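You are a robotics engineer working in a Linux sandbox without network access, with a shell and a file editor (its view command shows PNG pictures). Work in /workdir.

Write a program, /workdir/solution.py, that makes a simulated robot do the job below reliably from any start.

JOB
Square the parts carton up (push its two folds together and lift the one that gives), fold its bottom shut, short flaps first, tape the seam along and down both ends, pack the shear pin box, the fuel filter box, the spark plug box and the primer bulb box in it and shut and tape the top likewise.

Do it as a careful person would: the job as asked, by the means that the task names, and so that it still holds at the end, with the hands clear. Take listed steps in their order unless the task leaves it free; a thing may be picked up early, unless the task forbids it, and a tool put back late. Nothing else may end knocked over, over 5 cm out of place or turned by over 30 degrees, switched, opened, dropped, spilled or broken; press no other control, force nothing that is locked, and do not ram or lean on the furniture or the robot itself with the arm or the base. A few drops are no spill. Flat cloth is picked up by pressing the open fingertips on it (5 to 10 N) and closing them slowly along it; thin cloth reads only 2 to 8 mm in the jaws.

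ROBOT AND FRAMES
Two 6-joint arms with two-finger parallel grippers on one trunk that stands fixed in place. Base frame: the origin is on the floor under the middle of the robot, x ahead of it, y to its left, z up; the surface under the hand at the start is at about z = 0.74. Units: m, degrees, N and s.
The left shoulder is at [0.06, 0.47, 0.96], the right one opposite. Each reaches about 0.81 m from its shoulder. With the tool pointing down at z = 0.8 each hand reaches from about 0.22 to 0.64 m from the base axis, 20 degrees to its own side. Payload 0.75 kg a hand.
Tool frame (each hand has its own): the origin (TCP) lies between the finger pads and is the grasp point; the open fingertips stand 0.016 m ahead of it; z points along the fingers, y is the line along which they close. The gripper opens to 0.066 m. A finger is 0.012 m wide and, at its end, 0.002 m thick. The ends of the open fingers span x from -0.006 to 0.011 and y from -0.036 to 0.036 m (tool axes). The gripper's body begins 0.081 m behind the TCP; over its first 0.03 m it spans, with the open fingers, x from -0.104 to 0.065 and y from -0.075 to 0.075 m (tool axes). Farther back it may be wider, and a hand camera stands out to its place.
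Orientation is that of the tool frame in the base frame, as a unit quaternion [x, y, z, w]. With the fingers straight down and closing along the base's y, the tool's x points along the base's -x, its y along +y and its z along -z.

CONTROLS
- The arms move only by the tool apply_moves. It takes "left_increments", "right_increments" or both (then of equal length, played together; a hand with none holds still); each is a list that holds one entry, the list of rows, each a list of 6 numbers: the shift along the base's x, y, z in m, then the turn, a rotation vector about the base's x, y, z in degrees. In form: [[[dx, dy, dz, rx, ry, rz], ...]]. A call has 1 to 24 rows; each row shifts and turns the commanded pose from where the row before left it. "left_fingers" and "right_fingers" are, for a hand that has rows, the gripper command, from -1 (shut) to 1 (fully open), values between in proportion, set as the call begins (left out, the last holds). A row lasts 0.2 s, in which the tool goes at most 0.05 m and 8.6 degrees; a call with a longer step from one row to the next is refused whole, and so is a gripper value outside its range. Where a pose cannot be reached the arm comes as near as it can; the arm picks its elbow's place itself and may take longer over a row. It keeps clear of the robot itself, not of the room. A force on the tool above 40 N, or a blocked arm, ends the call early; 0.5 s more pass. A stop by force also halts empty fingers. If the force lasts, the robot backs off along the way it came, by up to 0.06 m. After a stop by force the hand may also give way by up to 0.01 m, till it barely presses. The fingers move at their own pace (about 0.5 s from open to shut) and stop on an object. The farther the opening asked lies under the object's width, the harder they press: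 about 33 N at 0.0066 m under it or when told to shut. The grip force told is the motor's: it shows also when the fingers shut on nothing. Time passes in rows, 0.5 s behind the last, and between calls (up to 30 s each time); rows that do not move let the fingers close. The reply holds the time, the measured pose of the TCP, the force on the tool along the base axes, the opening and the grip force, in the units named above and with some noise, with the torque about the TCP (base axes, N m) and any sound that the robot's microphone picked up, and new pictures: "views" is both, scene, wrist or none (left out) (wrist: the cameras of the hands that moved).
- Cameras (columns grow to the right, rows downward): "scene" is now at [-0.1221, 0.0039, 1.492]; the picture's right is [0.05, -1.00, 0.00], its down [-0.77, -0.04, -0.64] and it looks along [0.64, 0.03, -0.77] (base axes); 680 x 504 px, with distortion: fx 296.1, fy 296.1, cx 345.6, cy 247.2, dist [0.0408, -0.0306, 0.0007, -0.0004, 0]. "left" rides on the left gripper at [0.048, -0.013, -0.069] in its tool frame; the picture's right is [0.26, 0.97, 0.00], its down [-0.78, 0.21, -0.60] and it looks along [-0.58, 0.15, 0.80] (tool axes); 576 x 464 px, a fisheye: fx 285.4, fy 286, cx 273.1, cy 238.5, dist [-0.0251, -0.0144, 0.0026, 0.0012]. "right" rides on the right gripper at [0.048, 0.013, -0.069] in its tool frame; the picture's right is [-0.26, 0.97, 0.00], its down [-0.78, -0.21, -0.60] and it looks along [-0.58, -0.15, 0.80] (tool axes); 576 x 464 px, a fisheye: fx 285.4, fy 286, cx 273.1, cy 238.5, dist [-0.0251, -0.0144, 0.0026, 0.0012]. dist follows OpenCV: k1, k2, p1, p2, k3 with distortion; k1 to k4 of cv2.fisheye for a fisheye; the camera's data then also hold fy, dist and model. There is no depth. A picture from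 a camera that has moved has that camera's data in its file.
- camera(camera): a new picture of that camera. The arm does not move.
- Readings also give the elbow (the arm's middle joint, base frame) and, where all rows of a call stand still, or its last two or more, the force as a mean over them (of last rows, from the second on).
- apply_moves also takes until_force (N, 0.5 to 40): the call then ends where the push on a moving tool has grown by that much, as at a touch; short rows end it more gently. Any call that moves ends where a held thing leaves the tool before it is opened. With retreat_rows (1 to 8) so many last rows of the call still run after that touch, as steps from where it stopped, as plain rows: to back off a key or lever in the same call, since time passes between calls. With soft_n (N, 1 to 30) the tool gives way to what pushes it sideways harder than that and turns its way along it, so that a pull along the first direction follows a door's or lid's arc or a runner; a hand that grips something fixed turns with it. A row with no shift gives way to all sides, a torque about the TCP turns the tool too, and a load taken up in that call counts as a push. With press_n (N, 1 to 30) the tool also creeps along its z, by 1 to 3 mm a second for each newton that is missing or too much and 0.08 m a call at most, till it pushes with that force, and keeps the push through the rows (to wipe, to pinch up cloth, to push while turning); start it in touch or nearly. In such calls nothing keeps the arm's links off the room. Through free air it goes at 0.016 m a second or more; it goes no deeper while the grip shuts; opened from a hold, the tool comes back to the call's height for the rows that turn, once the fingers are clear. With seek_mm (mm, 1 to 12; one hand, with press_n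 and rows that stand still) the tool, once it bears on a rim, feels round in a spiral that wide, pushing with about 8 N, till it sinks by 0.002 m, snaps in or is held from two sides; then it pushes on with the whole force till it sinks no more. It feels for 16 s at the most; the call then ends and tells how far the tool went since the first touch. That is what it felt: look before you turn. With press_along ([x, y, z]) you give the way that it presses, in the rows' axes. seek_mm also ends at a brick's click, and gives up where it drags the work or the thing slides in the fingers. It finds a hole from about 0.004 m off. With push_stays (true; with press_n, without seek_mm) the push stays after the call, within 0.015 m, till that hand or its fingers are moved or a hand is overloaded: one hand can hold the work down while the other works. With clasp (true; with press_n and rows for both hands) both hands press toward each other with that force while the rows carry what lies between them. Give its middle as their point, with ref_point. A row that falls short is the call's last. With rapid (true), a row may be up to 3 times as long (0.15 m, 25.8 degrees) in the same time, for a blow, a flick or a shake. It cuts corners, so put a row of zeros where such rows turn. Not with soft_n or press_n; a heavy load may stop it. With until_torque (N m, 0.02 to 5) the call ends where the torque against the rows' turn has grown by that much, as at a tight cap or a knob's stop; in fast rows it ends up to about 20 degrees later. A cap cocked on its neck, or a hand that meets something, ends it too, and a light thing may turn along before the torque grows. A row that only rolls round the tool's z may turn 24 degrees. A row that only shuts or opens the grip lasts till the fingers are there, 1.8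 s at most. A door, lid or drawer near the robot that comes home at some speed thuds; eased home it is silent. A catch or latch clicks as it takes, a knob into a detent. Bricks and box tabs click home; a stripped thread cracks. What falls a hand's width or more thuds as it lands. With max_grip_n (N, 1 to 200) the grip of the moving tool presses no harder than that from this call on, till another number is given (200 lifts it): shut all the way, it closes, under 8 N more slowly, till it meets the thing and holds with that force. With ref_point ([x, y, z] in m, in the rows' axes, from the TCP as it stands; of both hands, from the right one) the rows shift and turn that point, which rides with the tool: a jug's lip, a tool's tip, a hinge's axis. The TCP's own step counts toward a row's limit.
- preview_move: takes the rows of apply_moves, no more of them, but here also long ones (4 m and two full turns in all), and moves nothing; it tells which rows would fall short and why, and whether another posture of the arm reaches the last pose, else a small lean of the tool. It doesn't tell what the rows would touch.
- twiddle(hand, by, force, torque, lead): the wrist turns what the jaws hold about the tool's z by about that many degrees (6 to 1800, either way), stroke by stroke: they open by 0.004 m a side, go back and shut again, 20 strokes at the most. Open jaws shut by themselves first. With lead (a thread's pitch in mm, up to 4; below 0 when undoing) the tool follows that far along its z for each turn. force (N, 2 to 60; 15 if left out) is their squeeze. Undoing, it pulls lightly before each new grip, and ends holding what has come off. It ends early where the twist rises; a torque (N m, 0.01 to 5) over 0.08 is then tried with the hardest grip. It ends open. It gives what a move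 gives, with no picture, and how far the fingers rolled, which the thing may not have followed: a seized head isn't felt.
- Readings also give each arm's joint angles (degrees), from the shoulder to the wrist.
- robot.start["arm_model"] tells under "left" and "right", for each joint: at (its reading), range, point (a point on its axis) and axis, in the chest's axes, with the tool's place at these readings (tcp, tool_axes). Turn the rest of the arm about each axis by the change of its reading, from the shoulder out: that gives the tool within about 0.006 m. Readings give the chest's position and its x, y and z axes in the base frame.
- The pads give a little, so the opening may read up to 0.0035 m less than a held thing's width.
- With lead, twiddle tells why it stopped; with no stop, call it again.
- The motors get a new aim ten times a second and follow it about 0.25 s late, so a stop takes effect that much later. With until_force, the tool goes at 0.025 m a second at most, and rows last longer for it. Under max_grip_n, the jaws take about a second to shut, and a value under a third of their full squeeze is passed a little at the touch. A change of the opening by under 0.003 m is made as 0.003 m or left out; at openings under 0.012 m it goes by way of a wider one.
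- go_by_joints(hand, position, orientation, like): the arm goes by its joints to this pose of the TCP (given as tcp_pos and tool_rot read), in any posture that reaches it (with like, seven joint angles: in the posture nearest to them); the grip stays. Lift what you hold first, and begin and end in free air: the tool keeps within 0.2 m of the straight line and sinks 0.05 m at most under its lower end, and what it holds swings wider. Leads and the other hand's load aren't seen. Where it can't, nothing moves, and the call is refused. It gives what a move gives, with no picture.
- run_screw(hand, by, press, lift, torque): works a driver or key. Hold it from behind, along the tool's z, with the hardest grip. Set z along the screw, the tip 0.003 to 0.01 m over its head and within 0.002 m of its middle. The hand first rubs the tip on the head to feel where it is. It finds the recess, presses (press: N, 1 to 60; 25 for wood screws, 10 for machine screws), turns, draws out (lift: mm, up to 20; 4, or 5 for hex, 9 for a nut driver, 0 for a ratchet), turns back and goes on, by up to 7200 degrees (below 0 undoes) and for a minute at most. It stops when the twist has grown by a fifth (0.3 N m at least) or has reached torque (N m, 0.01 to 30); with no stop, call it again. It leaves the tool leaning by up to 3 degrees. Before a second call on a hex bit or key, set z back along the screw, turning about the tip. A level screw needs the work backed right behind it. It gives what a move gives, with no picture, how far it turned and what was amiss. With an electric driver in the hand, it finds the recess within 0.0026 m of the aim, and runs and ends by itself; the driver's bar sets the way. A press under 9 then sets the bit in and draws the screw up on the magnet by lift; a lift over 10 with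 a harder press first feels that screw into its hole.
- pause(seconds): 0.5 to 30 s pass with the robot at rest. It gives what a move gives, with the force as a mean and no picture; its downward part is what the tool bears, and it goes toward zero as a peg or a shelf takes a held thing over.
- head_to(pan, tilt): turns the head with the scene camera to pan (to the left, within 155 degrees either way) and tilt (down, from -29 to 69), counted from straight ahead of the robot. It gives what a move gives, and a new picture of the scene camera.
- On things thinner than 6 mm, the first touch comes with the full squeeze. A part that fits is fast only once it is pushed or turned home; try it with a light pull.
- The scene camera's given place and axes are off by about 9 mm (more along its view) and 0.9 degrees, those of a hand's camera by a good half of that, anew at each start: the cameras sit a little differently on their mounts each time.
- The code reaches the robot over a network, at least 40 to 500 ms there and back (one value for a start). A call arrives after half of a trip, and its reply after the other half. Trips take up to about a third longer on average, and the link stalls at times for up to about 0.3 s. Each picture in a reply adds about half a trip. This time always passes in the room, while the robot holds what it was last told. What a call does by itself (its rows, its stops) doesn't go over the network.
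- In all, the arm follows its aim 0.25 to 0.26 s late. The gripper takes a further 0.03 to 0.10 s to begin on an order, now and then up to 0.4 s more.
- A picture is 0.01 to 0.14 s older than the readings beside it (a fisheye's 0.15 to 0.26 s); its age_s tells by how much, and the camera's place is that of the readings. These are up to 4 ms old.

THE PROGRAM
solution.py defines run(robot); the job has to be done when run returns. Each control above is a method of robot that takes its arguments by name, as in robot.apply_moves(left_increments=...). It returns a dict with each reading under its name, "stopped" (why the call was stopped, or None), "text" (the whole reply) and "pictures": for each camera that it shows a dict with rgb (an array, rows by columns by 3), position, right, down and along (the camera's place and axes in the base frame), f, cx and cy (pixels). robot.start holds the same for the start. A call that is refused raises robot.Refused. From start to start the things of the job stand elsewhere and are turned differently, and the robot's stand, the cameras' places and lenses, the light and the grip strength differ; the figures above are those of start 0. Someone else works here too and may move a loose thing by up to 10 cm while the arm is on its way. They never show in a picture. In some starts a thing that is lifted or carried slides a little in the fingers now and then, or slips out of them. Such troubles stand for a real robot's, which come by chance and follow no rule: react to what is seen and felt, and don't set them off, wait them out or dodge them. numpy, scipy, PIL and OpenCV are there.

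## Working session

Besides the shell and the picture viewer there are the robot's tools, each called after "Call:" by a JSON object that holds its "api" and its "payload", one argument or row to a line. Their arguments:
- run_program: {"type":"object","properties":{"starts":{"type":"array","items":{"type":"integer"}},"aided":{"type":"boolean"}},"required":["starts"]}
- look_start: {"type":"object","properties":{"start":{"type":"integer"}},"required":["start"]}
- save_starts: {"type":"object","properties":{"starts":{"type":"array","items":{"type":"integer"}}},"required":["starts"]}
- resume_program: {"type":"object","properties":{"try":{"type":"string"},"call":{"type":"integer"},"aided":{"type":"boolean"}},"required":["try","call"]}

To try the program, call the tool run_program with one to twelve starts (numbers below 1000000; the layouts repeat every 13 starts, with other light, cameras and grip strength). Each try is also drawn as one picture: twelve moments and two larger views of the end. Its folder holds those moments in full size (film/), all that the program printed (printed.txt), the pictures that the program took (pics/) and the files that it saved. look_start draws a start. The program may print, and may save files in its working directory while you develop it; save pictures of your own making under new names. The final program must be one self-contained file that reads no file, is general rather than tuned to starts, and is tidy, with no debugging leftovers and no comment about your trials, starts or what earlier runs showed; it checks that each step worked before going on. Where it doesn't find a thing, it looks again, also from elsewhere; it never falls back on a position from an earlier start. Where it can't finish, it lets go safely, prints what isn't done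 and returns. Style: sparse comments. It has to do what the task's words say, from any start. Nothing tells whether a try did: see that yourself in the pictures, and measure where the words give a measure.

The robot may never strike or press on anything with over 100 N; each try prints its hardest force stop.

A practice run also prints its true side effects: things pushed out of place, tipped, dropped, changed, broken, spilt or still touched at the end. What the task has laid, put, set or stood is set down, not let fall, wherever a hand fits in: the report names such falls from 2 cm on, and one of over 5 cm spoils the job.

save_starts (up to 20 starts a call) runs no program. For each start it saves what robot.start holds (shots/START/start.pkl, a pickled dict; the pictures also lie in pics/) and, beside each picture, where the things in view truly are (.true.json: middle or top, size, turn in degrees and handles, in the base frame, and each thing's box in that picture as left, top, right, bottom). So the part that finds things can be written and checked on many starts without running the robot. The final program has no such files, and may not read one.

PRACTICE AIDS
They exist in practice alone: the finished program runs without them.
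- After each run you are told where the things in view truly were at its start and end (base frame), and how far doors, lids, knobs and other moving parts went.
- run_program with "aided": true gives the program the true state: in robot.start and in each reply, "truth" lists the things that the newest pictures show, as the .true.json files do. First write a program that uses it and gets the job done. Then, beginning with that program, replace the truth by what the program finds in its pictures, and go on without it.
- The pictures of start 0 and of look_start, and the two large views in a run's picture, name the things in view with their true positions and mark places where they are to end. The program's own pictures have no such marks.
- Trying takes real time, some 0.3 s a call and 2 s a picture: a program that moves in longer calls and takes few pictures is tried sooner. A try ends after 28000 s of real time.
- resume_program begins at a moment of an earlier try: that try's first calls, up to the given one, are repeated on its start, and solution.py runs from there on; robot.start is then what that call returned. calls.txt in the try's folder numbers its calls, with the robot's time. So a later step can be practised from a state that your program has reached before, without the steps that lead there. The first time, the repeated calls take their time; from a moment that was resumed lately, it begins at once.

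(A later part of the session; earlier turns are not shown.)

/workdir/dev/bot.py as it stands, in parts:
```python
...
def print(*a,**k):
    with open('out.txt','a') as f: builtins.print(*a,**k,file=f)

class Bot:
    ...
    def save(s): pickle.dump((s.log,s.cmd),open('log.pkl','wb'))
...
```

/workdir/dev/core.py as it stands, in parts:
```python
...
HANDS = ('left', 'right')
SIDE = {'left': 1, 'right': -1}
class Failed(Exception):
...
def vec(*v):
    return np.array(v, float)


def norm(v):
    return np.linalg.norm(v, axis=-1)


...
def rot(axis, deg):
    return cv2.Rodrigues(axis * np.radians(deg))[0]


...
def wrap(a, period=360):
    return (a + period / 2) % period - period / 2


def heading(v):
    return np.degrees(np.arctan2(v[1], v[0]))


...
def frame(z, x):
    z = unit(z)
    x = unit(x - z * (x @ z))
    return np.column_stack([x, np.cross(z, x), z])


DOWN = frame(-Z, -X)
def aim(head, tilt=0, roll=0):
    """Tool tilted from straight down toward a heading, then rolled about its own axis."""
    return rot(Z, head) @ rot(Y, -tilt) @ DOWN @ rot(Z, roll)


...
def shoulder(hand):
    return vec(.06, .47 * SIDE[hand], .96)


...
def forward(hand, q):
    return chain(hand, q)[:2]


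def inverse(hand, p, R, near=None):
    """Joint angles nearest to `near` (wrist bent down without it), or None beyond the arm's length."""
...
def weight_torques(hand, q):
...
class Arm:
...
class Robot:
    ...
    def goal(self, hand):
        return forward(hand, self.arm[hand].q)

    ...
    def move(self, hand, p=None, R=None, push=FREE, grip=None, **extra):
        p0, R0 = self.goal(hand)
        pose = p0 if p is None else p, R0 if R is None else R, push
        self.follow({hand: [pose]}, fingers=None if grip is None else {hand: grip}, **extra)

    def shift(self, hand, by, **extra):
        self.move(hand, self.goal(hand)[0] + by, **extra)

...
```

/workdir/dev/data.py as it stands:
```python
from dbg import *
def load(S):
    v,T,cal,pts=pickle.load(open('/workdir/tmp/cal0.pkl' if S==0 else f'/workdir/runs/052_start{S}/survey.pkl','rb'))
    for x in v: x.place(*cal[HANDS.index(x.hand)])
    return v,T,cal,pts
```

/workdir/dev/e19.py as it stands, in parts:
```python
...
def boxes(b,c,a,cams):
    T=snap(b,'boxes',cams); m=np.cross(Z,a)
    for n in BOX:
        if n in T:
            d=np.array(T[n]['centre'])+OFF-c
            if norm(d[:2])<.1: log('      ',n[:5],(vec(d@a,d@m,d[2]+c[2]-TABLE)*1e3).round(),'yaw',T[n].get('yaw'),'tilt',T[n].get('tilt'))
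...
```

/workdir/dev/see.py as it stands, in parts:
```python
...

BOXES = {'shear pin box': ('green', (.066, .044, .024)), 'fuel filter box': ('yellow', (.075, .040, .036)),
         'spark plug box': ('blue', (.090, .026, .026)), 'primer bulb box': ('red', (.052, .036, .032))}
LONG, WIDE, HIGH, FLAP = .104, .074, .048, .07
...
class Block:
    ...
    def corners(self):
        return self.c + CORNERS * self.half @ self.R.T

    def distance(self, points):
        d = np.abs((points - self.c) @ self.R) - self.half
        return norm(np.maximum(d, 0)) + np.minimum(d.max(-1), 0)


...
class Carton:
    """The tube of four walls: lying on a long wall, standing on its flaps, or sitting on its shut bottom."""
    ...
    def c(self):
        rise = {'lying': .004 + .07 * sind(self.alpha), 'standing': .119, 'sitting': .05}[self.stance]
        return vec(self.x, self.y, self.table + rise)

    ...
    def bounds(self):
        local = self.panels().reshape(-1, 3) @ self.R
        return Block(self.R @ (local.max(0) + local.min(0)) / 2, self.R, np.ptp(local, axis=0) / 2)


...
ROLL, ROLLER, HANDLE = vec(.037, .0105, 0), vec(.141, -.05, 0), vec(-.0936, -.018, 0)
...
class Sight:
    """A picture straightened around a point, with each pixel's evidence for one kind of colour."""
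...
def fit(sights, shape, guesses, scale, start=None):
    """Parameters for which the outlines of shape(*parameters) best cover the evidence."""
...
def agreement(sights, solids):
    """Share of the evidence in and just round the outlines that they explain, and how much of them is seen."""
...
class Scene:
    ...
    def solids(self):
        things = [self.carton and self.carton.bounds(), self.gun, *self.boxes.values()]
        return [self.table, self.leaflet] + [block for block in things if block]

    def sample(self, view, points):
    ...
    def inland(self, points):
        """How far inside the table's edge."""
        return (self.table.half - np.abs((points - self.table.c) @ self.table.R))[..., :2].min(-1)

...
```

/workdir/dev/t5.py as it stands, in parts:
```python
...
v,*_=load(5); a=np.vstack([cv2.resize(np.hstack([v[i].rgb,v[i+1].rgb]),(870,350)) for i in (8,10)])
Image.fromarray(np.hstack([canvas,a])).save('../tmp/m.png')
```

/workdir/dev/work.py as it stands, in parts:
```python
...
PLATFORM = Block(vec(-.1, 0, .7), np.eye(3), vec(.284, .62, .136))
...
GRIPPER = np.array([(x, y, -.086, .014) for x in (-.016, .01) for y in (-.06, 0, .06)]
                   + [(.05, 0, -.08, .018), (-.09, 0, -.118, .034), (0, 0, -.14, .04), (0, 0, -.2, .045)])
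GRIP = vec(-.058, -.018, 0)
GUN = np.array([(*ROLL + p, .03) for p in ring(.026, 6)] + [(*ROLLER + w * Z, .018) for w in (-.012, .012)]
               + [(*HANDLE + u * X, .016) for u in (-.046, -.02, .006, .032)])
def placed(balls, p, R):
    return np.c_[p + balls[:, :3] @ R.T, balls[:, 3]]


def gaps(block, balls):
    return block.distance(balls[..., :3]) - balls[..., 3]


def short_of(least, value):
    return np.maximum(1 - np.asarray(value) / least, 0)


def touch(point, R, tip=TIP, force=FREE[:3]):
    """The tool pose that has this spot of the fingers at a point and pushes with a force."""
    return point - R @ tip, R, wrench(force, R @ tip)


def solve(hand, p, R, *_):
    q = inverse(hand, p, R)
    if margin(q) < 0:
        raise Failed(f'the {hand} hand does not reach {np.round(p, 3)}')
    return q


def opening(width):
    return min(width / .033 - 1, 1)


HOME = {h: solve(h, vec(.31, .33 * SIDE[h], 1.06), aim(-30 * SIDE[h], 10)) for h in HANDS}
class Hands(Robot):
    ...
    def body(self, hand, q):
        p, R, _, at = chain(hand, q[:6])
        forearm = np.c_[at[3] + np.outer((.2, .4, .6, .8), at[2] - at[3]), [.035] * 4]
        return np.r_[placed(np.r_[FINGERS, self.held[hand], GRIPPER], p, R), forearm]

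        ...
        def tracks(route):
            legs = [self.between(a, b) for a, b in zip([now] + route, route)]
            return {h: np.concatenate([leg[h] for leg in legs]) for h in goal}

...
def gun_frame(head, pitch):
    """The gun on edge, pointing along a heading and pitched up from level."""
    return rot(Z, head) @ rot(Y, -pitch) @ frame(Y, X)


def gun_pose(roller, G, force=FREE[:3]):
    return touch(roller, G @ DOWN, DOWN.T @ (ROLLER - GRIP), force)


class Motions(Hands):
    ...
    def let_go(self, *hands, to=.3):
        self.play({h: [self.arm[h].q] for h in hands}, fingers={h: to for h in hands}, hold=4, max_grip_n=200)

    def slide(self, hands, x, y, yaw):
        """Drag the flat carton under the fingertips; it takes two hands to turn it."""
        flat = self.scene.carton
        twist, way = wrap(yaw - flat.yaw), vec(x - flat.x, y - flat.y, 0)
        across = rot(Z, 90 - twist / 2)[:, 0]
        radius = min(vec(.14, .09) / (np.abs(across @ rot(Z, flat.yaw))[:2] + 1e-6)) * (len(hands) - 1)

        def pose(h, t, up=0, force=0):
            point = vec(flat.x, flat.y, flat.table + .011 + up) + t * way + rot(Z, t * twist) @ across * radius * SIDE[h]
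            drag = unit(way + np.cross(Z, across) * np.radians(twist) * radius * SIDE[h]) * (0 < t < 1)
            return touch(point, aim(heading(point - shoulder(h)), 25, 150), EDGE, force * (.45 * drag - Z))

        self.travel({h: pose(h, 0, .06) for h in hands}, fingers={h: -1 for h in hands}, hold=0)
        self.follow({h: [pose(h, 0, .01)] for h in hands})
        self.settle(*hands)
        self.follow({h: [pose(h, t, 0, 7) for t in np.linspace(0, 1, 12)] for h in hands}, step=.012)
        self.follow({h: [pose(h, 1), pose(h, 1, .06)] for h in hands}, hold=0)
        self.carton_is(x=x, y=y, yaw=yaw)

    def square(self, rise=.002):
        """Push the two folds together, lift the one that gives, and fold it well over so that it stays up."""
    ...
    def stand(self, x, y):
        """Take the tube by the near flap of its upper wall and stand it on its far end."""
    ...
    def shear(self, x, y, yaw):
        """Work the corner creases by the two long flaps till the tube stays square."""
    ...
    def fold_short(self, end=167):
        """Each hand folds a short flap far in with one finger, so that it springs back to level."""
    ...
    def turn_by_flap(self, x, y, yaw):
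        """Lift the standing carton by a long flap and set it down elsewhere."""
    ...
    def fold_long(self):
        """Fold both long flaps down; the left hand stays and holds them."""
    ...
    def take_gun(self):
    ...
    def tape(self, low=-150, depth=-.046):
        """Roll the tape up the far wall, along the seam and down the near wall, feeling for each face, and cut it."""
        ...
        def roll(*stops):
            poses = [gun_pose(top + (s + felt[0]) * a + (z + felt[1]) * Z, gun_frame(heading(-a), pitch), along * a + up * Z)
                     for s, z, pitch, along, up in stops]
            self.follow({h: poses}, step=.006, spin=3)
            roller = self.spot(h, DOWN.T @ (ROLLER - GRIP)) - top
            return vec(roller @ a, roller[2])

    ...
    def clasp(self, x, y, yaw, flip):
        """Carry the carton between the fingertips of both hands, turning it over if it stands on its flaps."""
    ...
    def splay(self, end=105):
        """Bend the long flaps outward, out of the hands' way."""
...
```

```bash
cd /workdir/dev; cat > plan.py <<'E'
from copy import copy
from work import *

# ---------------------------------------------------------------- planning


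class Rehearsal(Motions):
    """Goes through motions without the robot, noting where they pass and how they strain the arms."""

    def __init__(self, scene):
        self.scene, self.arm, self.held = copy(scene), {h: Arm(h) for h in HANDS}, {h: GUN[:0] for h in HANDS}
        self.scene.boxes = dict(scene.boxes)
        self.passed, self.strain = [], {}
        for h in HANDS:
            self.arm[h].q = HOME[h]

    def note(self, what, strain):
        self.strain[what] = max(self.strain.get(what, 0), strain)

    def cost(self):
        return sum(s * s for s in self.strain.values())

    def passes(self, balls):
        self.passed.append(balls)
        self.note('leaflet', short_of(.025, gaps(self.scene.leaflet, balls).min()))
        self.note('platform', short_of(.012, gaps(PLATFORM, balls).min()))

    def carton_is(self, **changes):
        super().carton_is(**changes)
        carton = self.scene.carton
        panels = carton.panels()
        points = np.concatenate([panels, (panels + np.roll(panels, 1, 1)) / 2]).reshape(-1, 3)
        self.passes(np.c_[points, np.zeros(len(points))])
        self.note('edge', short_of(.03, self.scene.inland(carton.c) - .065))

    def play(self, tracks, *_, **__):
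        for h, track in tracks.items():
            arm, q = self.arm[h], np.array(track)[:, :6]
            bodies = np.array([self.body(h, stop) for stop in q])
            self.passes(bodies.reshape(-1, 4))
            self.note('table', short_of(.006, gaps(self.scene.table, bodies[:, -len(GRIPPER) - 4:]).min()))
            self.note('limits', short_of(10, min(map(margin, q))))
            self.note('stretch', short_of(24, q[:, 2].min() - BEND))
            self.note('wrist', max(np.abs(np.diff(q[:, 3], prepend=arm.q[3])).max() - 40, 0) / 20)
            if arm.load[0]:
                torque = max(weight_torques(h, s)[1] + arm.load[0] * norm((forward(h, s)[0] - shoulder(h))[:2]) for s in q)
                self.note('load', max(torque - 10.3, 0))
            arm.q = q[-1]

    def travel(self, poses, **_):
        for h, to in poses.items():
            self.arm[h].q = solve(h, *to) if isinstance(to, tuple) else to
        self.play({h: [self.arm[h].q] for h in poses})

    def trace(self, paths, *_):
        return super().trace(paths, .05, 15)

    def pose(self, hand):
        return self.goal(hand)

    def width(self, hand):
        return 0

    def expect(self, *_):
        pass

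    def settle(self, *_, **__):
        pass


def rehearse(scene, act, *args):
    trial = Rehearsal(scene)
    try:
        act(trial, *args)
    except Failed:
        trial.note('reach', 30)
    return trial


def best(scene, act, options):
    """Of (price, arguments) the arguments that are cheapest, counting the strain of acting on them."""
    least, chosen = 100, None
    for price, args in sorted(options, key=lambda option: option[0]):
        if price >= least:
            break
        cost = price + rehearse(scene, act, *args).cost()
        if cost < least:
            least, chosen = cost, args
    return chosen, least


def set_up(trial, x, y, yaw):
    trial.carton_is(stance='lying', alpha=0, x=x, y=y, yaw=yaw)
    trial.square()
    trial.carton_is(alpha=165)
    trial.carton_is(alpha=84)
    trial.stand(.39, .02)


def fold_bottom(trial, x, y, yaw):
    trial.carton_is(stance='standing', alpha=74, x=x, y=y, yaw=yaw)
    trial.shear(x, y, yaw)
    trial.fold_short()


def seal(trial, x, y, yaw):
    for stance in ('sitting', 'standing'):
        trial.carton_is(stance=stance, alpha=90, x=x, y=y, yaw=yaw)
        trial.held['right'], trial.arm['right'].load = GUN[:0], Arm.load
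        if stance == 'sitting':
            trial.fold_short()
        trial.fold_long()
        trial.held['right'], trial.arm['right'].load = placed(GUN, -GRIP @ DOWN, DOWN.T), (4, 0)
        trial.travel({'right': gun_pose(trial.scene.carton.top + vec(.13, 0, .05), gun_frame(180, -100))})
        trial.tape()
E
cat > t9.py <<'E'
from data import *
from plan import *
S=int(sys.argv[1]) if 0 else 0
import sys
def cmap(S,act,xs,ys,yaw):
    sc=pickle.load(open(f'../tmp/scene{S}.pkl','rb')); t=time.time()
    print(S,act.__name__,yaw,' '.join(f'{y:9.2f}' for y in ys))
    for x in xs:
        o=f'{x:.3f}    '
        for y in ys:
            r=rehearse(sc,act,x,y,yaw); k=max(r.strain,key=r.strain.get)
            o+='         -' if k=='reach' else f' {r.cost():5.2f}{k[:4] if r.cost()>.01 else "    "}'
        print(o)
    print('t',(time.time()-t)/len(xs)/len(ys))
if __name__=='__main__':
    cmap(0,set_up,(.47,.44,.41,.38,.35,.32),(.1,.05,0,-.05,-.1,-.15),-90)
    cmap(0,fold_bottom,(.45,.42,.39,.36,.33),(.1,.06,.03,0,-.03,-.06),-90)
    cmap(0,seal,(.45,.43,.41,.39,.37,.35),(0,-.03,-.06,-.09,-.12,-.15),0)
E
python3 t9.py
```

```text
0 set_up -90      0.10      0.05      0.00     -0.05     -0.10     -0.15
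0.470             -         -         -  1.50wris         -         -
0.440             -         -  0.27limi  0.69wris  3.29wris         -
0.410             -         -  0.00      0.15wris  0.88wris  2.63wris
0.380             -  0.51limi  0.00      0.00      0.33wris  1.69wris
0.350             -  0.03plat  0.02plat  0.02plat  0.27wris  1.35wris
0.320             -  1.01edge  0.96edge  0.91edge  0.95edge  1.49edge
t 0.029423296451568604
0 fold_bottom -90      0.10      0.06      0.03      0.00     -0.03     -0.06
0.450             -  0.03stre  0.00      0.09stre         -         -
0.420      0.38stre  0.00      0.00      0.00      0.00             -
0.390      0.00      0.00      0.00      0.00      0.00      0.00    
0.360      0.00      0.00      0.00      0.00      0.00      0.00    
0.330      0.42edge  0.40edge  0.38edge  0.36edge  0.34edge  0.32edge
t 0.02529878616333008
0 seal 0      0.00     -0.03     -0.06     -0.09     -0.12     -0.15
0.450             -         -         -         -  1.56load  0.97load
0.430             -         -         -  1.20load  0.68load  0.34load
0.410             -         -  1.03load  0.51load  0.19load  0.04load
0.390             -  1.36load  0.76load  0.45plat  0.34plat  0.34plat
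0.370      6.72plat  5.99plat  5.54plat  5.32plat  5.17plat  5.05plat
0.350             -         -         -         -         -         -
t 0.06948527362611559
```

```bash
cd /workdir/dev; python3 - <<'E'
s=open('see.py').read()
s=s.replace('''        things = [self.carton and self.carton.bounds(), self.gun, *self.boxes.values()]
        return [self.table, self.leaflet] + [block for block in things if block]
''','''        return [self.table, self.leaflet, self.carton.bounds(), *self.loose()]

    def loose(self):
        parts = ((HANDLE, vec(.062, .013, .016)), (.07 * X, vec(.085, .063, .029))) if self.gun else ()
        return [Block(self.gun.c + self.gun.R @ c, self.gun.R, half) for c, half in parts] + list(self.boxes.values())
''')
s+='''
    def find_held(self, name, view, box):
        """A box between the fingers, which may have slid or swung about the line on which they close."""
        across = view.tool[1][:, 1]
        along, up = np.cross(across, view.tool[1][:, 2]), view.tool[1][:, 2]

        def block(x, z, swing):
            return Block(box.c + x * along + z * up, rot(across, swing) @ box.R, box.half)

        sights = [Sight(view, box.c, .075, BOXES[name][0], self)]
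        found = block(*fit(sights, lambda *t: [block(*t).corners()], [(0, 0, 0)], (.005, .004, 6)))
        return found if agreement(sights, [found.corners()])[0] > .6 else None
'''
open('see.py','w').write(s)
s=open('work.py').read()
s=s.replace('''    def slide(self, hands''','''    def grasp(self, box, R):
        return touch(box.c + (box.half[2] - .012) * Z, R)[:2]

    def take_box(self, h, name, R):
        """Returns the box as it lies in the tool's frame."""
        box = self.scene.boxes.pop(name)
        p, R = self.grasp(box, R)
        self.move(h, p + .025 * Z, R, grip=opening(2 * box.half[1] + .02))
        self.settle(h)
        self.move(h, p, step=.008)
        self.settle(h)
        self.move(h, grip=-1, max_grip_n=12, hold=10)
        self.expect(abs(self.width(h) - 2 * box.half[1]) < .008, f'the fingers missed the {name}')
        p, R = self.pose(h)
        inhand = Block((box.c - p) @ R * (1, 0, 1), R.T @ box.R, box.half)
        self.held[h] = np.c_[inhand.c + (inhand.corners() - inhand.c) * .7, [.006] * 8]
        self.shift(h, .05 * Z, hold=0)
        return inhand

    def put_box(self, h, name, box, p, R, above):
        """Lower the held box to where it is to lie, which takes the tool to p."""
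        self.move(h, p + above * Z, R)
        self.settle(h)
        self.move(h, p + .002 * Z, step=.01)
        self.let_go(h, to=opening(self.width(h) + .009))
        self.held[h] = GUN[:0]
        self.move(h, p + above * Z, hold=0)
        self.scene.boxes[name] = box

    def slide(self, hands''')
open('work.py','w').write(s)
s=open('plan.py').read()
s=s.replace('''        self.note('platform',''','''        for block in self.scene.loose():
            self.note('things', short_of(.006, gaps(block, balls).min()) / 2)
        self.note('platform',''')
s=s.replace("    return chosen, least\n","    return chosen\n")
a=s.index("def set_up(")
s=s[:a]+'''def places(x, y, yaw, *spans):
    """Places round a preferred one, priced by their distance from it."""
    steps = vec(.015, .02, 8)
    shifts = product(*(range(-n, n + 1) for n in spans))
    return [(.012 * norm(k) ** 2, tuple(vec(x, y, yaw) + k * steps)) for k in np.array(list(shifts))]


def setting_up(trial, x, y, yaw, upright):
    trial.carton_is(stance='lying', alpha=0, x=x, y=y, yaw=yaw)
    trial.square()
    trial.carton_is(alpha=165)
    trial.carton_is(alpha=84)
    trial.stand(*upright[:2])


def folding(trial, x, y, yaw):
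    trial.carton_is(stance='standing', alpha=74, x=x, y=y, yaw=yaw)
    trial.shear(x, y, yaw)
    trial.fold_short()


def sealing(trial, x, y, yaw):
    for stance in ('sitting', 'standing'):
        trial.carton_is(stance=stance, alpha=90, x=x, y=y, yaw=yaw)
        trial.held['right'], trial.arm['right'].load = GUN[:0], Arm.load
        if stance == 'sitting':
            trial.fold_short()
        trial.fold_long()
        trial.held['right'], trial.arm['right'].load = placed(GUN, -GRIP @ DOWN, DOWN.T), (4, 0)
        trial.travel({'right': gun_pose(trial.scene.carton.top + vec(.13, 0, .05), gun_frame(180, -100))})
        trial.tape()


# where each box goes: along the seam, away from the hand that packs it, height of its bottom, and the tool's tilt
SLOTS = {'shear pin box': (-.026, .028, .008, 10), 'fuel filter box': (.022, -.024, .008, 0),
         'spark plug box': (.015, -.018, .044, 0), 'primer bulb box': (-.027, -.037, .008, 0)}


def slot(carton, hand, name):
    """The box as it lies in the carton, and the tool's orientation for setting it there."""
    along, away, bottom, tilt = SLOTS[name]
    a, m, half = carton.R[:, 0], -SIDE[hand] * carton.R[:, 1], vec(*BOXES[name][1]) / 2
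    box = Block(vec(carton.x, carton.y, carton.table + bottom + half[2]) + along * a + away * m, rot(Z, heading(m)), half)
    lean = -np.sign(along) * np.clip((abs(along) - .016) / .0014, 0, 9)
    return box, rot(carton.R[:, 1], lean) @ aim(heading(m), tilt)


def packing(trial, x, y, yaw, packer):
    trial.carton_is(stance='sitting', alpha=90, x=x, y=y, yaw=yaw)
    trial.splay()
    for name, hand in packer.items():
        p, R = trial.grasp(*slot(trial.scene.carton, hand, name))
        trial.travel({hand: (p + .1 * Z, R)})
        trial.move(hand, p)


class Plan:
    """Where on the table each part of the job is done, and what room that takes."""

    def __init__(self, scene):
        bare, flat = copy(scene), scene.carton
        bare.boxes = {}
        self.packer = {}
        for row in (('shear pin box', 'primer bulb box'), ('fuel filter box', 'spark plug box')):
            self.packer.update(dict.fromkeys(row, HANDS[int(sum(scene.boxes[name].c[1] for name in row) < 0)]))

        def choose(act, options, *more):
            place = best(bare, act, [(price, args + more) for price, args in options])
            if not place:
                raise Failed(f'no place on the table does for the {act.__name__}')
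            return place[:3]

        self.fold = choose(folding, places(.39, 0, -90, 3, 4, 1))
        self.seal = choose(sealing, places(.413, -.118, 0, 3, 4, 2))
        self.pack = choose(packing, places(.385, 0, 0, 3, 4, 1), self.packer)
        stay = [(-.4, (flat.x, flat.y, flat.yaw))]
        self.flat = choose(setting_up, stay + places(.39, -.03, -90, 4, 4, 3), self.fold)

        trial = Rehearsal(bare)
        for t in np.linspace(0, 1, 13):
            trial.carton_is(x=flat.x + t * (self.flat[0] - flat.x), y=flat.y + t * (self.flat[1] - flat.y),
                            yaw=flat.yaw + t * wrap(self.flat[2] - flat.yaw))
        setting_up(trial, *self.flat, self.fold)
        folding(trial, *self.fold)
        trial.turn_by_flap(*self.seal[:2], self.seal[2] - 180)
        trial.clasp(*self.pack, True)
        trial.splay()
        trial.clasp(*self.seal, False)
        trial.take_gun()
        sealing(trial, *self.seal)
        balls = np.concatenate(trial.passed)
        self.swept, self.strain = balls[balls[:, 2] - balls[:, 3] < scene.z + .06], trial.strain
        self.open_carton = Carton('sitting', scene.z, *self.pack, left=-50, right=-50).bounds()

    def parking(self, scene, name, points):
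        """How much room a box has at each point, to wait there till it is packed; under zero is too little."""
        away = norm((points - shoulder(self.packer[name]))[:, :2])
        room = [(norm(points[:, None, :2] - self.swept[:, :2]) - self.swept[:, 3]).min(1) - .06,
                scene.inland(points) - .04, points[:, 0] - .28, .55 - away, away - .24,
                self.open_carton.distance(points) - .11, scene.leaflet.distance(points) - .12]
        room += [block.distance(points) - .07 for block in scene.loose() if block is not scene.boxes.get(name)]
        return np.min(room, 0)
E
open('plan.py','w').write(s)
E
cat > t9.py <<'E'
from data import *
from plan import *
import sys
from PIL import Image
def draw(sc,P,name):
    xs=np.arange(.9,.1,-.01); ys=np.arange(.8,-.8,-.01); G=np.dstack([*np.meshgrid(xs,ys,indexing='ij'),np.full((80,160),sc.z+.015)]); g=G.reshape(-1,3)
    im=np.zeros((80*160,3),np.uint8); im[sc.inland(g)>0]=90
    im[(norm(g[:,None,:2]-P.swept[:,:2])-P.swept[:,3]).min(1)<.005]=(150,120,60)
    bx=sc.boxes; sc.boxes={}
    for n,col in (('shear pin box',(0,140,0)),('fuel filter box',(0,90,160))): im[P.parking(sc,n,g)>0]=col
    sc.boxes=bx
    for B in sc.loose(): im[B.distance(g)<.002]=(255,0,0)
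    im[sc.leaflet.distance(g)<.012]=255
    im=cv2.resize(im.reshape(80,160,3),None,fx=2.5,fy=2.5,interpolation=0); cv2.putText(im,name,(4,16),0,.6,(255,255,0),2); return im
ims=[]
for S in map(int,sys.argv[1:]):
    sc=pickle.load(open(f'../tmp/scene{S}.pkl','rb')); t=time.time(); k=sc.carton
    try: P=Plan(sc)
    except Failed as e: print(S,e); continue
    f=lambda p:f'({p[0]:.3f},{p[1]:.3f},{p[2]:.0f})'
    print(S,'flat',f(P.flat),'stay'*int(P.flat[0]==k.x),'fold',f(P.fold),'seal',f(P.seal),'pack',f(P.pack),{k:round(float(v),1) for k,v in P.strain.items() if v>.2},f'{time.time()-t:.0f}s')
    ims.append(draw(sc,P,str(S)))
ims+=[ims[0]*0]*(-len(ims)%4)
Image.fromarray(np.vstack([np.hstack(ims[i:i+4]) for i in range(0,len(ims),4)])).save('../tmp/m.png')
E
python3 t9.py 0 1 2 4 5 7 8 9 10 11 12 3 6
```

```text
  File "<stdin>", line 62
    s=s[:a]+'''def places(x, y, yaw, *spans):
            ^
SyntaxError: unterminated triple-quoted string literal (detected at line 163)
bash: syntax error near unexpected token `'plan.py','w''
bash: `open('plan.py','w').write(s)'
```

```bash
cd /workdir/dev; J=$(grep -l "def places" /tmp/bash_jobs.$UID/*/* 2>/dev/null | head -3); echo $J; ls /tmp/bash_jobs.$UID/ | tail -2; ls /tmp/bash_jobs.$UID/$(ls -t /tmp/bash_jobs.$UID/ | sed -n 2p)
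```

```text
378e8332987d
378e8332987d
```

```bash
cd /workdir/dev; python3 - <<'EOF'
s=open('see.py').read()
s=s.replace('''        things = [self.carton and self.carton.bounds(), self.gun, *self.boxes.values()]
        return [self.table, self.leaflet] + [block for block in things if block]
''','''        return [self.table, self.leaflet, self.carton.bounds(), *self.loose()]

    def loose(self):
        parts = ((HANDLE, vec(.062, .013, .016)), (.07 * X, vec(.085, .063, .029))) if self.gun else ()
        return [Block(self.gun.c + self.gun.R @ c, self.gun.R, half) for c, half in parts] + list(self.boxes.values())
''')
s+='''
    def find_held(self, name, view, box):
        """A box between the fingers, which may have slid or swung about the line on which they close."""
        along, across, down = view.tool[1].T

        def block(x, z, swing):
            return Block(box.c + x * along + z * down, rot(across, swing) @ box.R, box.half)

        sights = [Sight(view, box.c, .075, BOXES[name][0], self)]
        found = block(*fit(sights, lambda *t: [block(*t).corners()], [(0, 0, 0)], (.005, .004, 6)))
        return found if agreement(sights, [found.corners()])[0] > .6 else None
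'''
open('see.py','w').write(s)
s=open('work.py').read()
s=s.replace('''    def slide(self, hands''','''    def grasp(self, box, R):
        return touch(box.c + (box.half[2] - .012) * Z, R)[:2]

    def take_box(self, h, name, R):
        """Returns the box as it lies in the tool's frame."""
        box = self.scene.boxes.pop(name)
        p, R = self.grasp(box, R)
        self.move(h, p + .025 * Z, R, grip=opening(2 * box.half[1] + .02))
        self.settle(h)
        self.move(h, p, step=.008)
        self.settle(h)
        self.move(h, grip=-1, max_grip_n=12, hold=10)
        self.expect(abs(self.width(h) - 2 * box.half[1]) < .008, f'the fingers missed the {name}')
        p, R = self.pose(h)
        inhand = Block((box.c - p) @ R * (1, 0, 1), R.T @ box.R, box.half)
        self.held[h] = np.c_[inhand.c + (inhand.corners() - inhand.c) * .7, [.006] * 8]
        self.shift(h, .05 * Z, hold=0)
        return inhand

    def put_box(self, h, name, box, p, R, above):
        """Lower the held box to where it is to lie, which takes the tool to p."""
        self.move(h, p + above * Z, R)
        self.settle(h)
        self.move(h, p + .002 * Z, step=.01)
        self.let_go(h, to=opening(self.width(h) + .009))
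        self.held[h] = GUN[:0]
        self.move(h, p + above * Z, hold=0)
        self.scene.boxes[name] = box

    def slide(self, hands''')
open('work.py','w').write(s)
s=open('plan.py').read()
s=s.replace('''        self.note('platform',''','''        for block in self.scene.loose():
            self.note('things', short_of(.006, gaps(block, balls).min()) / 2)
        self.note('platform',''')
s=s.replace("    return chosen, least\n","    return chosen\n")
open('plan.py','w').write(s[:s.index("def set_up(")])
EOF
cat >> plan.py <<'EOF'
def places(x, y, yaw, *spans):
    """Places round a preferred one, priced by their distance from it."""
    steps = vec(.015, .02, 8)
    shifts = product(*(range(-n, n + 1) for n in spans))
    return [(.012 * norm(k) ** 2, tuple(vec(x, y, yaw) + k * steps)) for k in np.array(list(shifts))]


def setting_up(trial, x, y, yaw, upright):
    trial.carton_is(stance='lying', alpha=0, x=x, y=y, yaw=yaw)
    trial.square()
    trial.carton_is(alpha=165)
    trial.carton_is(alpha=84)
    trial.stand(*upright[:2])


def folding(trial, x, y, yaw):
    trial.carton_is(stance='standing', alpha=74, x=x, y=y, yaw=yaw)
    trial.shear(x, y, yaw)
    trial.fold_short()


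def sealing(trial, x, y, yaw):
    for stance in ('sitting', 'standing'):
        trial.carton_is(stance=stance, alpha=90, x=x, y=y, yaw=yaw)
        trial.held['right'], trial.arm['right'].load = GUN[:0], Arm.load
        if stance == 'sitting':
            trial.fold_short()
        trial.fold_long()
        trial.held['right'], trial.arm['right'].load = placed(GUN, -GRIP @ DOWN, DOWN.T), (4, 0)
        trial.travel({'right': gun_pose(trial.scene.carton.top + vec(.13, 0, .05), gun_frame(180, -100))})
        trial.tape()


# where each box goes: along the seam, away from the hand that packs it, height of its bottom, and the tool's tilt
SLOTS = {'shear pin box': (-.026, .028, .008, 10), 'fuel filter box': (.022, -.024, .008, 0),
         'spark plug box': (.015, -.018, .044, 0), 'primer bulb box': (-.027, -.037, .008, 0)}


def slot(carton, hand, name):
    """The box as it lies in the carton, and the tool's orientation for setting it there."""
    along, away, bottom, tilt = SLOTS[name]
    a, m, half = carton.R[:, 0], -SIDE[hand] * carton.R[:, 1], vec(*BOXES[name][1]) / 2
    box = Block(vec(carton.x, carton.y, carton.table + bottom + half[2]) + along * a + away * m, rot(Z, heading(m)), half)
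    lean = -np.sign(along) * np.clip((abs(along) - .016) / .0014, 0, 9)
    return box, rot(carton.R[:, 1], lean) @ aim(heading(m), tilt)


def packing(trial, x, y, yaw, packer):
    trial.carton_is(stance='sitting', alpha=90, x=x, y=y, yaw=yaw)
    trial.splay()
    for name, hand in packer.items():
        p, R = trial.grasp(*slot(trial.scene.carton, hand, name))
        trial.travel({hand: (p + .1 * Z, R)})
        trial.move(hand, p)


class Plan:
    """Where on the table each part of the job is done, and what room that takes."""

    def __init__(self, scene):
        bare, flat = copy(scene), scene.carton
        bare.boxes = {}
        self.packer = {}
        for row in (('shear pin box', 'primer bulb box'), ('fuel filter box', 'spark plug box')):
            self.packer.update(dict.fromkeys(row, HANDS[int(sum(scene.boxes[name].c[1] for name in row) < 0)]))

        def choose(act, options, *more):
            place = best(bare, act, [(price, args + more) for price, args in options])
            if not place:
                raise Failed(f'no place on the table does for the {act.__name__}')
            return place[:3]

        self.fold = choose(folding, places(.39, 0, -90, 3, 4, 1))
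        self.seal = choose(sealing, places(.413, -.118, 0, 3, 4, 2))
        self.pack = choose(packing, places(.385, 0, 0, 3, 4, 1), self.packer)
        stay = [(-.4, (flat.x, flat.y, flat.yaw))]
        self.flat = choose(setting_up, stay + places(.39, -.03, -90, 4, 4, 3), self.fold)

        trial = Rehearsal(bare)
        for t in np.linspace(0, 1, 13):
            trial.carton_is(x=flat.x + t * (self.flat[0] - flat.x), y=flat.y + t * (self.flat[1] - flat.y),
                            yaw=flat.yaw + t * wrap(self.flat[2] - flat.yaw))
        setting_up(trial, *self.flat, self.fold)
        folding(trial, *self.fold)
        trial.turn_by_flap(*self.seal[:2], self.seal[2] - 180)
        trial.clasp(*self.pack, True)
        trial.splay()
        trial.clasp(*self.seal, False)
        trial.take_gun()
        sealing(trial, *self.seal)
        balls = np.concatenate(trial.passed)
        self.swept, self.strain = balls[balls[:, 2] - balls[:, 3] < scene.z + .06], trial.strain
        self.open_carton = Carton('sitting', scene.z, *self.pack, left=-50, right=-50).bounds()

    def parking(self, scene, name, points):
        """How much room a box has at each point, to wait there till it is packed; under zero is too little."""
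        away = norm((points - shoulder(self.packer[name]))[:, :2])
        room = [(norm(points[:, None, :2] - self.swept[:, :2]) - self.swept[:, 3]).min(1) - .06,
                scene.inland(points) - .04, points[:, 0] - .28, .55 - away, away - .24,
                self.open_carton.distance(points) - .11, scene.leaflet.distance(points) - .12]
        room += [block.distance(points) - .07 for block in scene.loose() if block is not scene.boxes.get(name)]
        return np.min(room, 0)
EOF
cat > t9.py <<'EOF'
from data import *
from plan import *
import sys
from PIL import Image
def draw(sc,P,name):
    xs=np.arange(.9,.1,-.01); ys=np.arange(.8,-.8,-.01); G=np.dstack([*np.meshgrid(xs,ys,indexing='ij'),np.full((80,160),sc.z+.015)]); g=G.reshape(-1,3)
    im=np.zeros((80*160,3),np.uint8); im[sc.inland(g)>0]=90
    im[(norm(g[:,None,:2]-P.swept[:,:2])-P.swept[:,3]).min(1)<.005]=(150,120,60)
    bx=sc.boxes; sc.boxes={}
    for n,col in (('shear pin box',(0,140,0)),('fuel filter box',(0,90,160))): im[P.parking(sc,n,g)>0]=col
    sc.boxes=bx
    for B in sc.loose(): im[B.distance(g)<.002]=(255,0,0)
    im[sc.leaflet.distance(g)<.012]=255
    im=cv2.resize(im.reshape(80,160,3),None,fx=2.5,fy=2.5,interpolation=0); cv2.putText(im,name,(4,16),0,.6,(255,255,0),2); return im
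ims=[]
for S in map(int,sys.argv[1:]):
    sc=pickle.load(open(f'../tmp/scene{S}.pkl','rb')); t=time.time(); k=sc.carton
    try: P=Plan(sc)
    except Failed as e: print(S,e); continue
    f=lambda p:f'({p[0]:.3f},{p[1]:.3f},{p[2]:.0f})'
    print(S,'flat',f(P.flat),'stay'*int(P.flat[0]==k.x),'fold',f(P.fold),'seal',f(P.seal),'pack',f(P.pack),{k:round(float(v),1) for k,v in P.strain.items() if v>.2},f'{time.time()-t:.0f}s')
    ims.append(draw(sc,P,str(S)))
ims+=[ims[0]*0]*(-len(ims)%4)
Image.fromarray(np.vstack([np.hstack(ims[i:i+4]) for i in range(0,len(ims),4)])).save('../tmp/m.png')
EOF
python3 t9.py 0 1 2 4 5 7 8 9 10 11 12 3 6
```

```text
0 flat (0.354,-0.046,-90) stay fold (0.390,0.000,-90) seal (0.398,-0.138,0) pack (0.385,0.000,0) {'things': 2.5, 'table': 1.7} 3s
1 flat (0.390,-0.030,-90)  fold (0.390,0.000,-90) seal (0.413,-0.158,0) pack (0.400,0.000,0) {'table': 2.1, 'load': 0.8} 6s
2 the right hand does not reach [ 0.53  -0.629  0.904]
4 flat (0.430,-0.113,-85) stay fold (0.390,0.000,-90) seal (0.413,-0.158,0) pack (0.385,0.000,0) {'table': 2.3, 'limits': 0.5, 'load': 1.2} 6s
5 flat (0.390,-0.030,-90)  fold (0.390,0.000,-90) seal (0.413,-0.158,0) pack (0.385,0.000,0) {'things': 0.9, 'table': 2.5, 'limits': 0.3, 'load': 0.2} 6s
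7 flat (0.415,-0.031,-94) stay fold (0.390,0.000,-90) seal (0.413,-0.158,0) pack (0.385,0.000,0) {'things': 1.4, 'table': 2.4} 6s
8 flat (0.413,-0.011,-99) stay fold (0.390,0.000,-90) seal (0.398,-0.138,0) pack (0.385,0.000,0) {'things': 2.6, 'table': 1.8, 'load': 1.1} 3s
9 flat (0.348,-0.042,-90) stay fold (0.390,0.000,-90) seal (0.398,-0.198,-8) pack (0.385,0.000,0) {'leaflet': 0.9, 'things': 3.9, 'platform': 0.3, 'table': 2.0, 'limits': 0.8, 'stretch': 0.3} 17s
10 flat (0.390,-0.030,-90)  fold (0.390,0.000,-90) seal (0.398,-0.138,0) pack (0.385,0.000,0) {'things': 4.5, 'table': 1.8} 3s
11 flat (0.390,-0.030,-98)  fold (0.390,0.000,-90) seal (0.413,-0.158,0) pack (0.385,0.000,0) {'things': 3.4, 'table': 2.1} 6s
12 flat (0.405,-0.030,-98)  fold (0.405,0.000,-90) seal (0.398,-0.138,0) pack (0.400,0.000,8) {'table': 1.6, 'limits': 0.5, 'load': 0.4} 3s
3 the right hand does not reach [ 0.752 -0.233  0.839]
6 the right hand does not reach [0.492 0.06  1.023]
```

View /workdir/tmp/m.png

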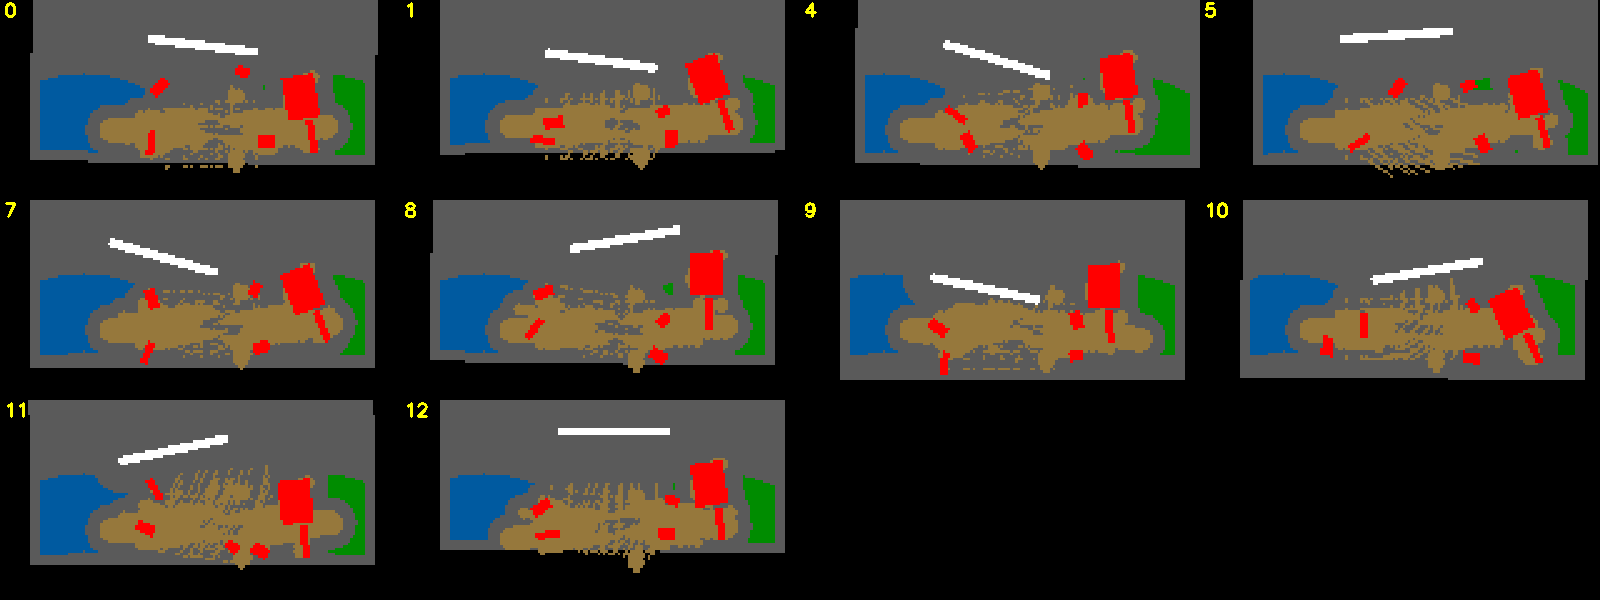

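```bash
cd /workdir/dev; cat > t10.py <<'EOF'
from data import *
from plan import *
import sys
def cmap(S,act,xs,ys,yaw,*more):
    sc=pickle.load(open(f'../tmp/scene{S}.pkl','rb')); sc.boxes={}; sc.gun=None
    print(S,act.__name__,yaw,' '.join(f'{y:9.2f}' for y in ys))
    for x in xs:
        o=f'{x:.3f}      '
        for y in ys:
            r=Rehearsal(sc)
            try: act(r,x,y,yaw,*more); k=max(r.strain,key=r.strain.get); o+=f' {r.cost():5.2f}{k[:4] if r.cost()>.01 else "    "}'
            except Failed as e: o+=' '+str(e)[4]+str(e).split('[')[1].replace(' ','').replace('0.','.')[:8].ljust(8)
        print(o)
if __name__=='__main__':
    for yaw in (0,-15,-30,-45): cmap(3,sealing,(.47,.44,.41,.38,.35),(.03,0,-.03,-.06,-.09,-.12),yaw)
EOF
python3 t10.py
```

```text
3 sealing 0      0.03      0.00     -0.03     -0.06     -0.09     -0.12
0.470       r.632-.07 r.632-.10 r.632-.13 r.631-.12 r.63-.119 r.63-.109
0.440       r.602-.07 r.601-.06 r.6-.059. r.6-.049.  4.34edge  5.98edge
0.410       r.57.001. r.57.011. r.57-.019  3.32edge  5.43edge  8.75edge
0.380       r.54.041.  4.58plat  5.17edge  7.25edge 10.60edge 15.17edge
0.350       r.069.03. r.069-..9 r.069-.03 r.069-.06 r.069-.09 r.069-.12
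3 sealing -15      0.03      0.00     -0.03     -0.06     -0.09     -0.12
0.470       r.617-.03 r.627-.03 r.627-.06 r.199.013 r.199-.01  5.32edge
0.440       r.597-.00 r.195.066 r.195.036 r.195.006 r.195-.02 r.169-.04
0.410       r.229.079 r.204.055 r.204.025 r.204-.00 r.165-.02 r.165-.05
0.380       r.224.072 r.199.049 r.199.019 r.199-.01 r.174-.03 r.174-.06
0.350       r.194.072 r.194.042 r.194.012 r.194-.01 r.169-.04 r.169-.07
3 sealing -30      0.03      0.00     -0.03     -0.06     -0.09     -0.12
0.470       r.597.031 r.597.1.0 l.552.152 l.552.122 l.552.092 l.552.062
0.440       r.377.066 r.357.048 r.357.018 r.329.004 r.329-.02 l.522.062
0.410       r.367.055 r.367.025 r.347.006 r.327-.01 r.327-.04 r.299-.05
0.380       r.337.055 r.337.025 r.337-.00 r.317-.02 r.317-.05 r.297-.07
0.350       r.349.031 r.349.001 r.307-.00 r.307-.03 r.307-.06 r.287-.08
3 sealing -45      0.03      0.00     -0.03     -0.06     -0.09     -0.12
0.470       l.596.184 l.596.154 l.596.124 l.596.094 l.596.064 l.596.034
0.440       l.566.184 l.566.154 l.566.124 l.566.094 l.566.064 l.566.034
0.410       l.536.184 l.536.154 l.536.124 l.536.094 l.536.064 l.536.034
0.380       r.47-.061 r.47-.091 l.506.124 l.506.094 l.506.064 l.506.034
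0.350       r.44-.061 r.44-.091 r.44-.121 r.409-.11 l.476.064 l.476.034
```

```bash
cd /workdir/dev; cat > t11.py <<'EOF'
from plan import *
np.set_printoptions(linewidth=200,suppress=True)
h='right'; r=.0125; end=LONG+r
keys=[(end+.014,.04,-100),(end,-.035,-100),(.05,r,-90),(-.075,r,-92),(-.09,r,-120),(-end,-.046,-150),(-end-.025,.04,-115)]
for (x,y,yaw) in ((.413,-.12,0),(.43,-.04,-15),(.43,-.04,-30),(.43,-.04,-45)):
  for H in (.169,.1):
    a=rot(Z,yaw)[:,0]; top=vec(x,y,.7445+H); q=None; o=f'{x} {y} {yaw} H{H}'
    for s,z,ph in keys:
        p,R,_=gun_pose(top+s*a+z*Z,gun_frame(heading(-a),ph)); q1=inverse(h,p,R,q)
        if q1 is None: o+=' | -'; continue
        q=q1; o+=f' | {q[2]:.0f} {q[3]:.0f} {q[4]:.0f} {q[5]:.0f} T{weight_torques(h,q)[1]+4*norm((p-shoulder(h))[:2]):.1f}'
    print(o)
p,R,_=gun_pose(vec(.6,-.43,.77),rot(Z,10)); print(inverse(h,p,R).round())
for hd in (180,155,130):
    p,R,_=gun_pose(vec(.6,-.43,.76),gun_frame(hd,-125)); print(hd,inverse(h,p,R).round())
EOF
python3 t11.py
```

```text
0.413 -0.12 0 H0.169 | 65 92 73 74 T10.5 | 79 96 73 59 T10.3 | 84 96 72 72 T9.6 | 114 102 66 59 T6.9 | 135 112 58 23 T4.9 | 158 149 67 -47 T4.4 | 135 110 50 36 T4.2
0.413 -0.12 0 H0.1 | 73 95 73 62 T10.6 | 83 99 75 49 T10.5 | 90 99 73 61 T9.8 | 120 107 70 46 T7.2 | 141 120 65 7 T5.3 | 158 152 87 -58 T5.4 | 143 121 57 17 T4.5
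0.43 -0.04 -15 H0.169 | 72 97 51 69 T10.5 | 83 108 53 52 T10.5 | 86 106 49 66 T9.8 | 108 123 40 47 T8.1 | 119 151 32 -5 T7.2 | 129 186 53 -64 T7.7 | 117 158 24 -4 T6.9
0.43 -0.04 -15 H0.1 | 79 106 53 55 T10.7 | 87 115 56 40 T10.7 | 92 115 53 53 T10.0 | 113 134 48 33 T8.4 | 124 158 45 -14 T7.5 | 129 185 66 -62 T8.1 | 124 165 37 -13 T7.2
0.43 -0.04 -30 H0.169 | 90 112 36 54 T9.4 | 99 128 41 34 T9.4 | 99 126 35 49 T9.0 | 109 160 26 16 T8.1 | 110 199 28 -47 T8.1 | 110 214 50 -83 T9.3 | 105 216 25 -58 T8.2
0.43 -0.04 -30 H0.1 | 97 125 42 37 T9.6 | 103 136 49 22 T9.7 | 105 137 43 35 T9.2 | 115 166 38 9 T8.4 | 116 194 40 -41 T8.4 | 110 210 58 -77 T9.6 | 112 205 36 -46 T8.4
0.43 -0.04 -45 H0.169 | 103 144 23 24 T8.3 | 111 160 34 7 T8.5 | 108 166 25 13 T8.3 | 106 212 28 -31 T8.4 | 96 235 36 -79 T9.3 | 85 238 51 -105 T10.9 | 88 248 36 -88 T9.6
0.43 -0.04 -45 H0.1 | 110 156 34 10 T8.6 | 115 165 46 1 T8.8 | 114 170 38 8 T8.5 | 111 203 39 -20 T8.7 | 102 225 44 -66 T9.6 | 85 232 55 -96 T11.2 | 95 235 42 -72 T9.8
[  6.  22. 123.   0.  35.  -4.]
180 [-19.  44.  87.  77. 105.  13.]
155 [-15.  32. 111.  98.  84.   1.]
130 [ -4.  26. 125. 132.  69. -14.]
```

```bash
cd /workdir; ls shots | head -3; python3 -c "
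import pickle,glob
s=pickle.load(open(glob.glob('shots/*/start.pkl')[0],'rb'))
m=s['arm_model']['right']; print([(j['range']) for j in (m['joints'] if isinstance(m,dict) and 'joints' in m else m)] if 1 else 0); print([k for k in s if k not in ('pictures',)])
"; grep -h "heard" runs/051*/out.txt | head -5
```

```text
0
1
10
  !! call 472 heard: rip
  !! call 474 heard: rip
  !! call 476 heard: rip
  !! call 480 heard: rip, rip, rip
  !! call 485 heard: rip, ripTraceback (most recent call last):
  File "<string>", line 4, in <module>
    m=s['arm_model']['right']; print([(j['range']) for j in (m['joints'] if isinstance(m,dict) and 'joints' in m else m)] if 1 else 0); print([k for k in s if k not in ('pictures',)])
                                       ~^^^^^^^^^
TypeError: string indices must be integers, not 'str'
```

```bash
cd /workdir; python3 -c "
import pickle,glob
s=pickle.load(open('shots/0/start.pkl','rb'))
print(str(s['arm_model']['right'])[:1100]); print([k for k in s if k not in ('pictures',)])
"
```

```text
{'at': [52.41, 19.32, 0.0, 75.92, -0.03, 85.43, 52.31], 'range': [[-175.0, 175.0], [-104.0, 70.0], [0.0, 0.0], [2.0, 178.0], [-175.0, 175.0], [-105.0, 126.0], [-175.0, 175.0]], 'point': [[0.06, -0.47, -0.0481], [0.06, -0.47, 0.0], [0.06, -0.47, 0.0], [0.1548, -0.3468, 0.2634], [0.2763, -0.189, 0.2452], [0.3371, -0.1101, 0.236], [0.3364, -0.1111, 0.1313]], 'axis': [[0.0, 0.0, 1.0], [-0.7924, 0.61, 0.0], [0.0, 0.0, 0.0], [-0.7924, 0.61, 0.0], [0.6075, 0.7891, -0.0912], [-0.7924, 0.61, -0.0006], [-0.0066, -0.0096, -0.9999]], 'slides': [False, False, False, False, False, False, False], 'tcp': [0.3358, -0.112, 0.0363], 'tool_axes': [[-1.0, -0.001, 0.0059], [-0.0011, 1.0, -0.0096], [-0.0059, -0.0096, -0.9999]]}
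['stopped', 'text', 't', 'left_tcp_pos', 'left_tool_rot', 'left_force', 'left_wrist_torque', 'left_gripper_width', 'left_gripper_force', 'left_joint angles', 'left_elbow', 'right_tcp_pos', 'right_tool_rot', 'right_force', 'right_wrist_torque', 'right_gripper_width', 'right_gripper_force', 'right_joint angles', 'right_elbow', 'chest position', 'chest axes', 'head pan, tilt', 'arm_model']
```

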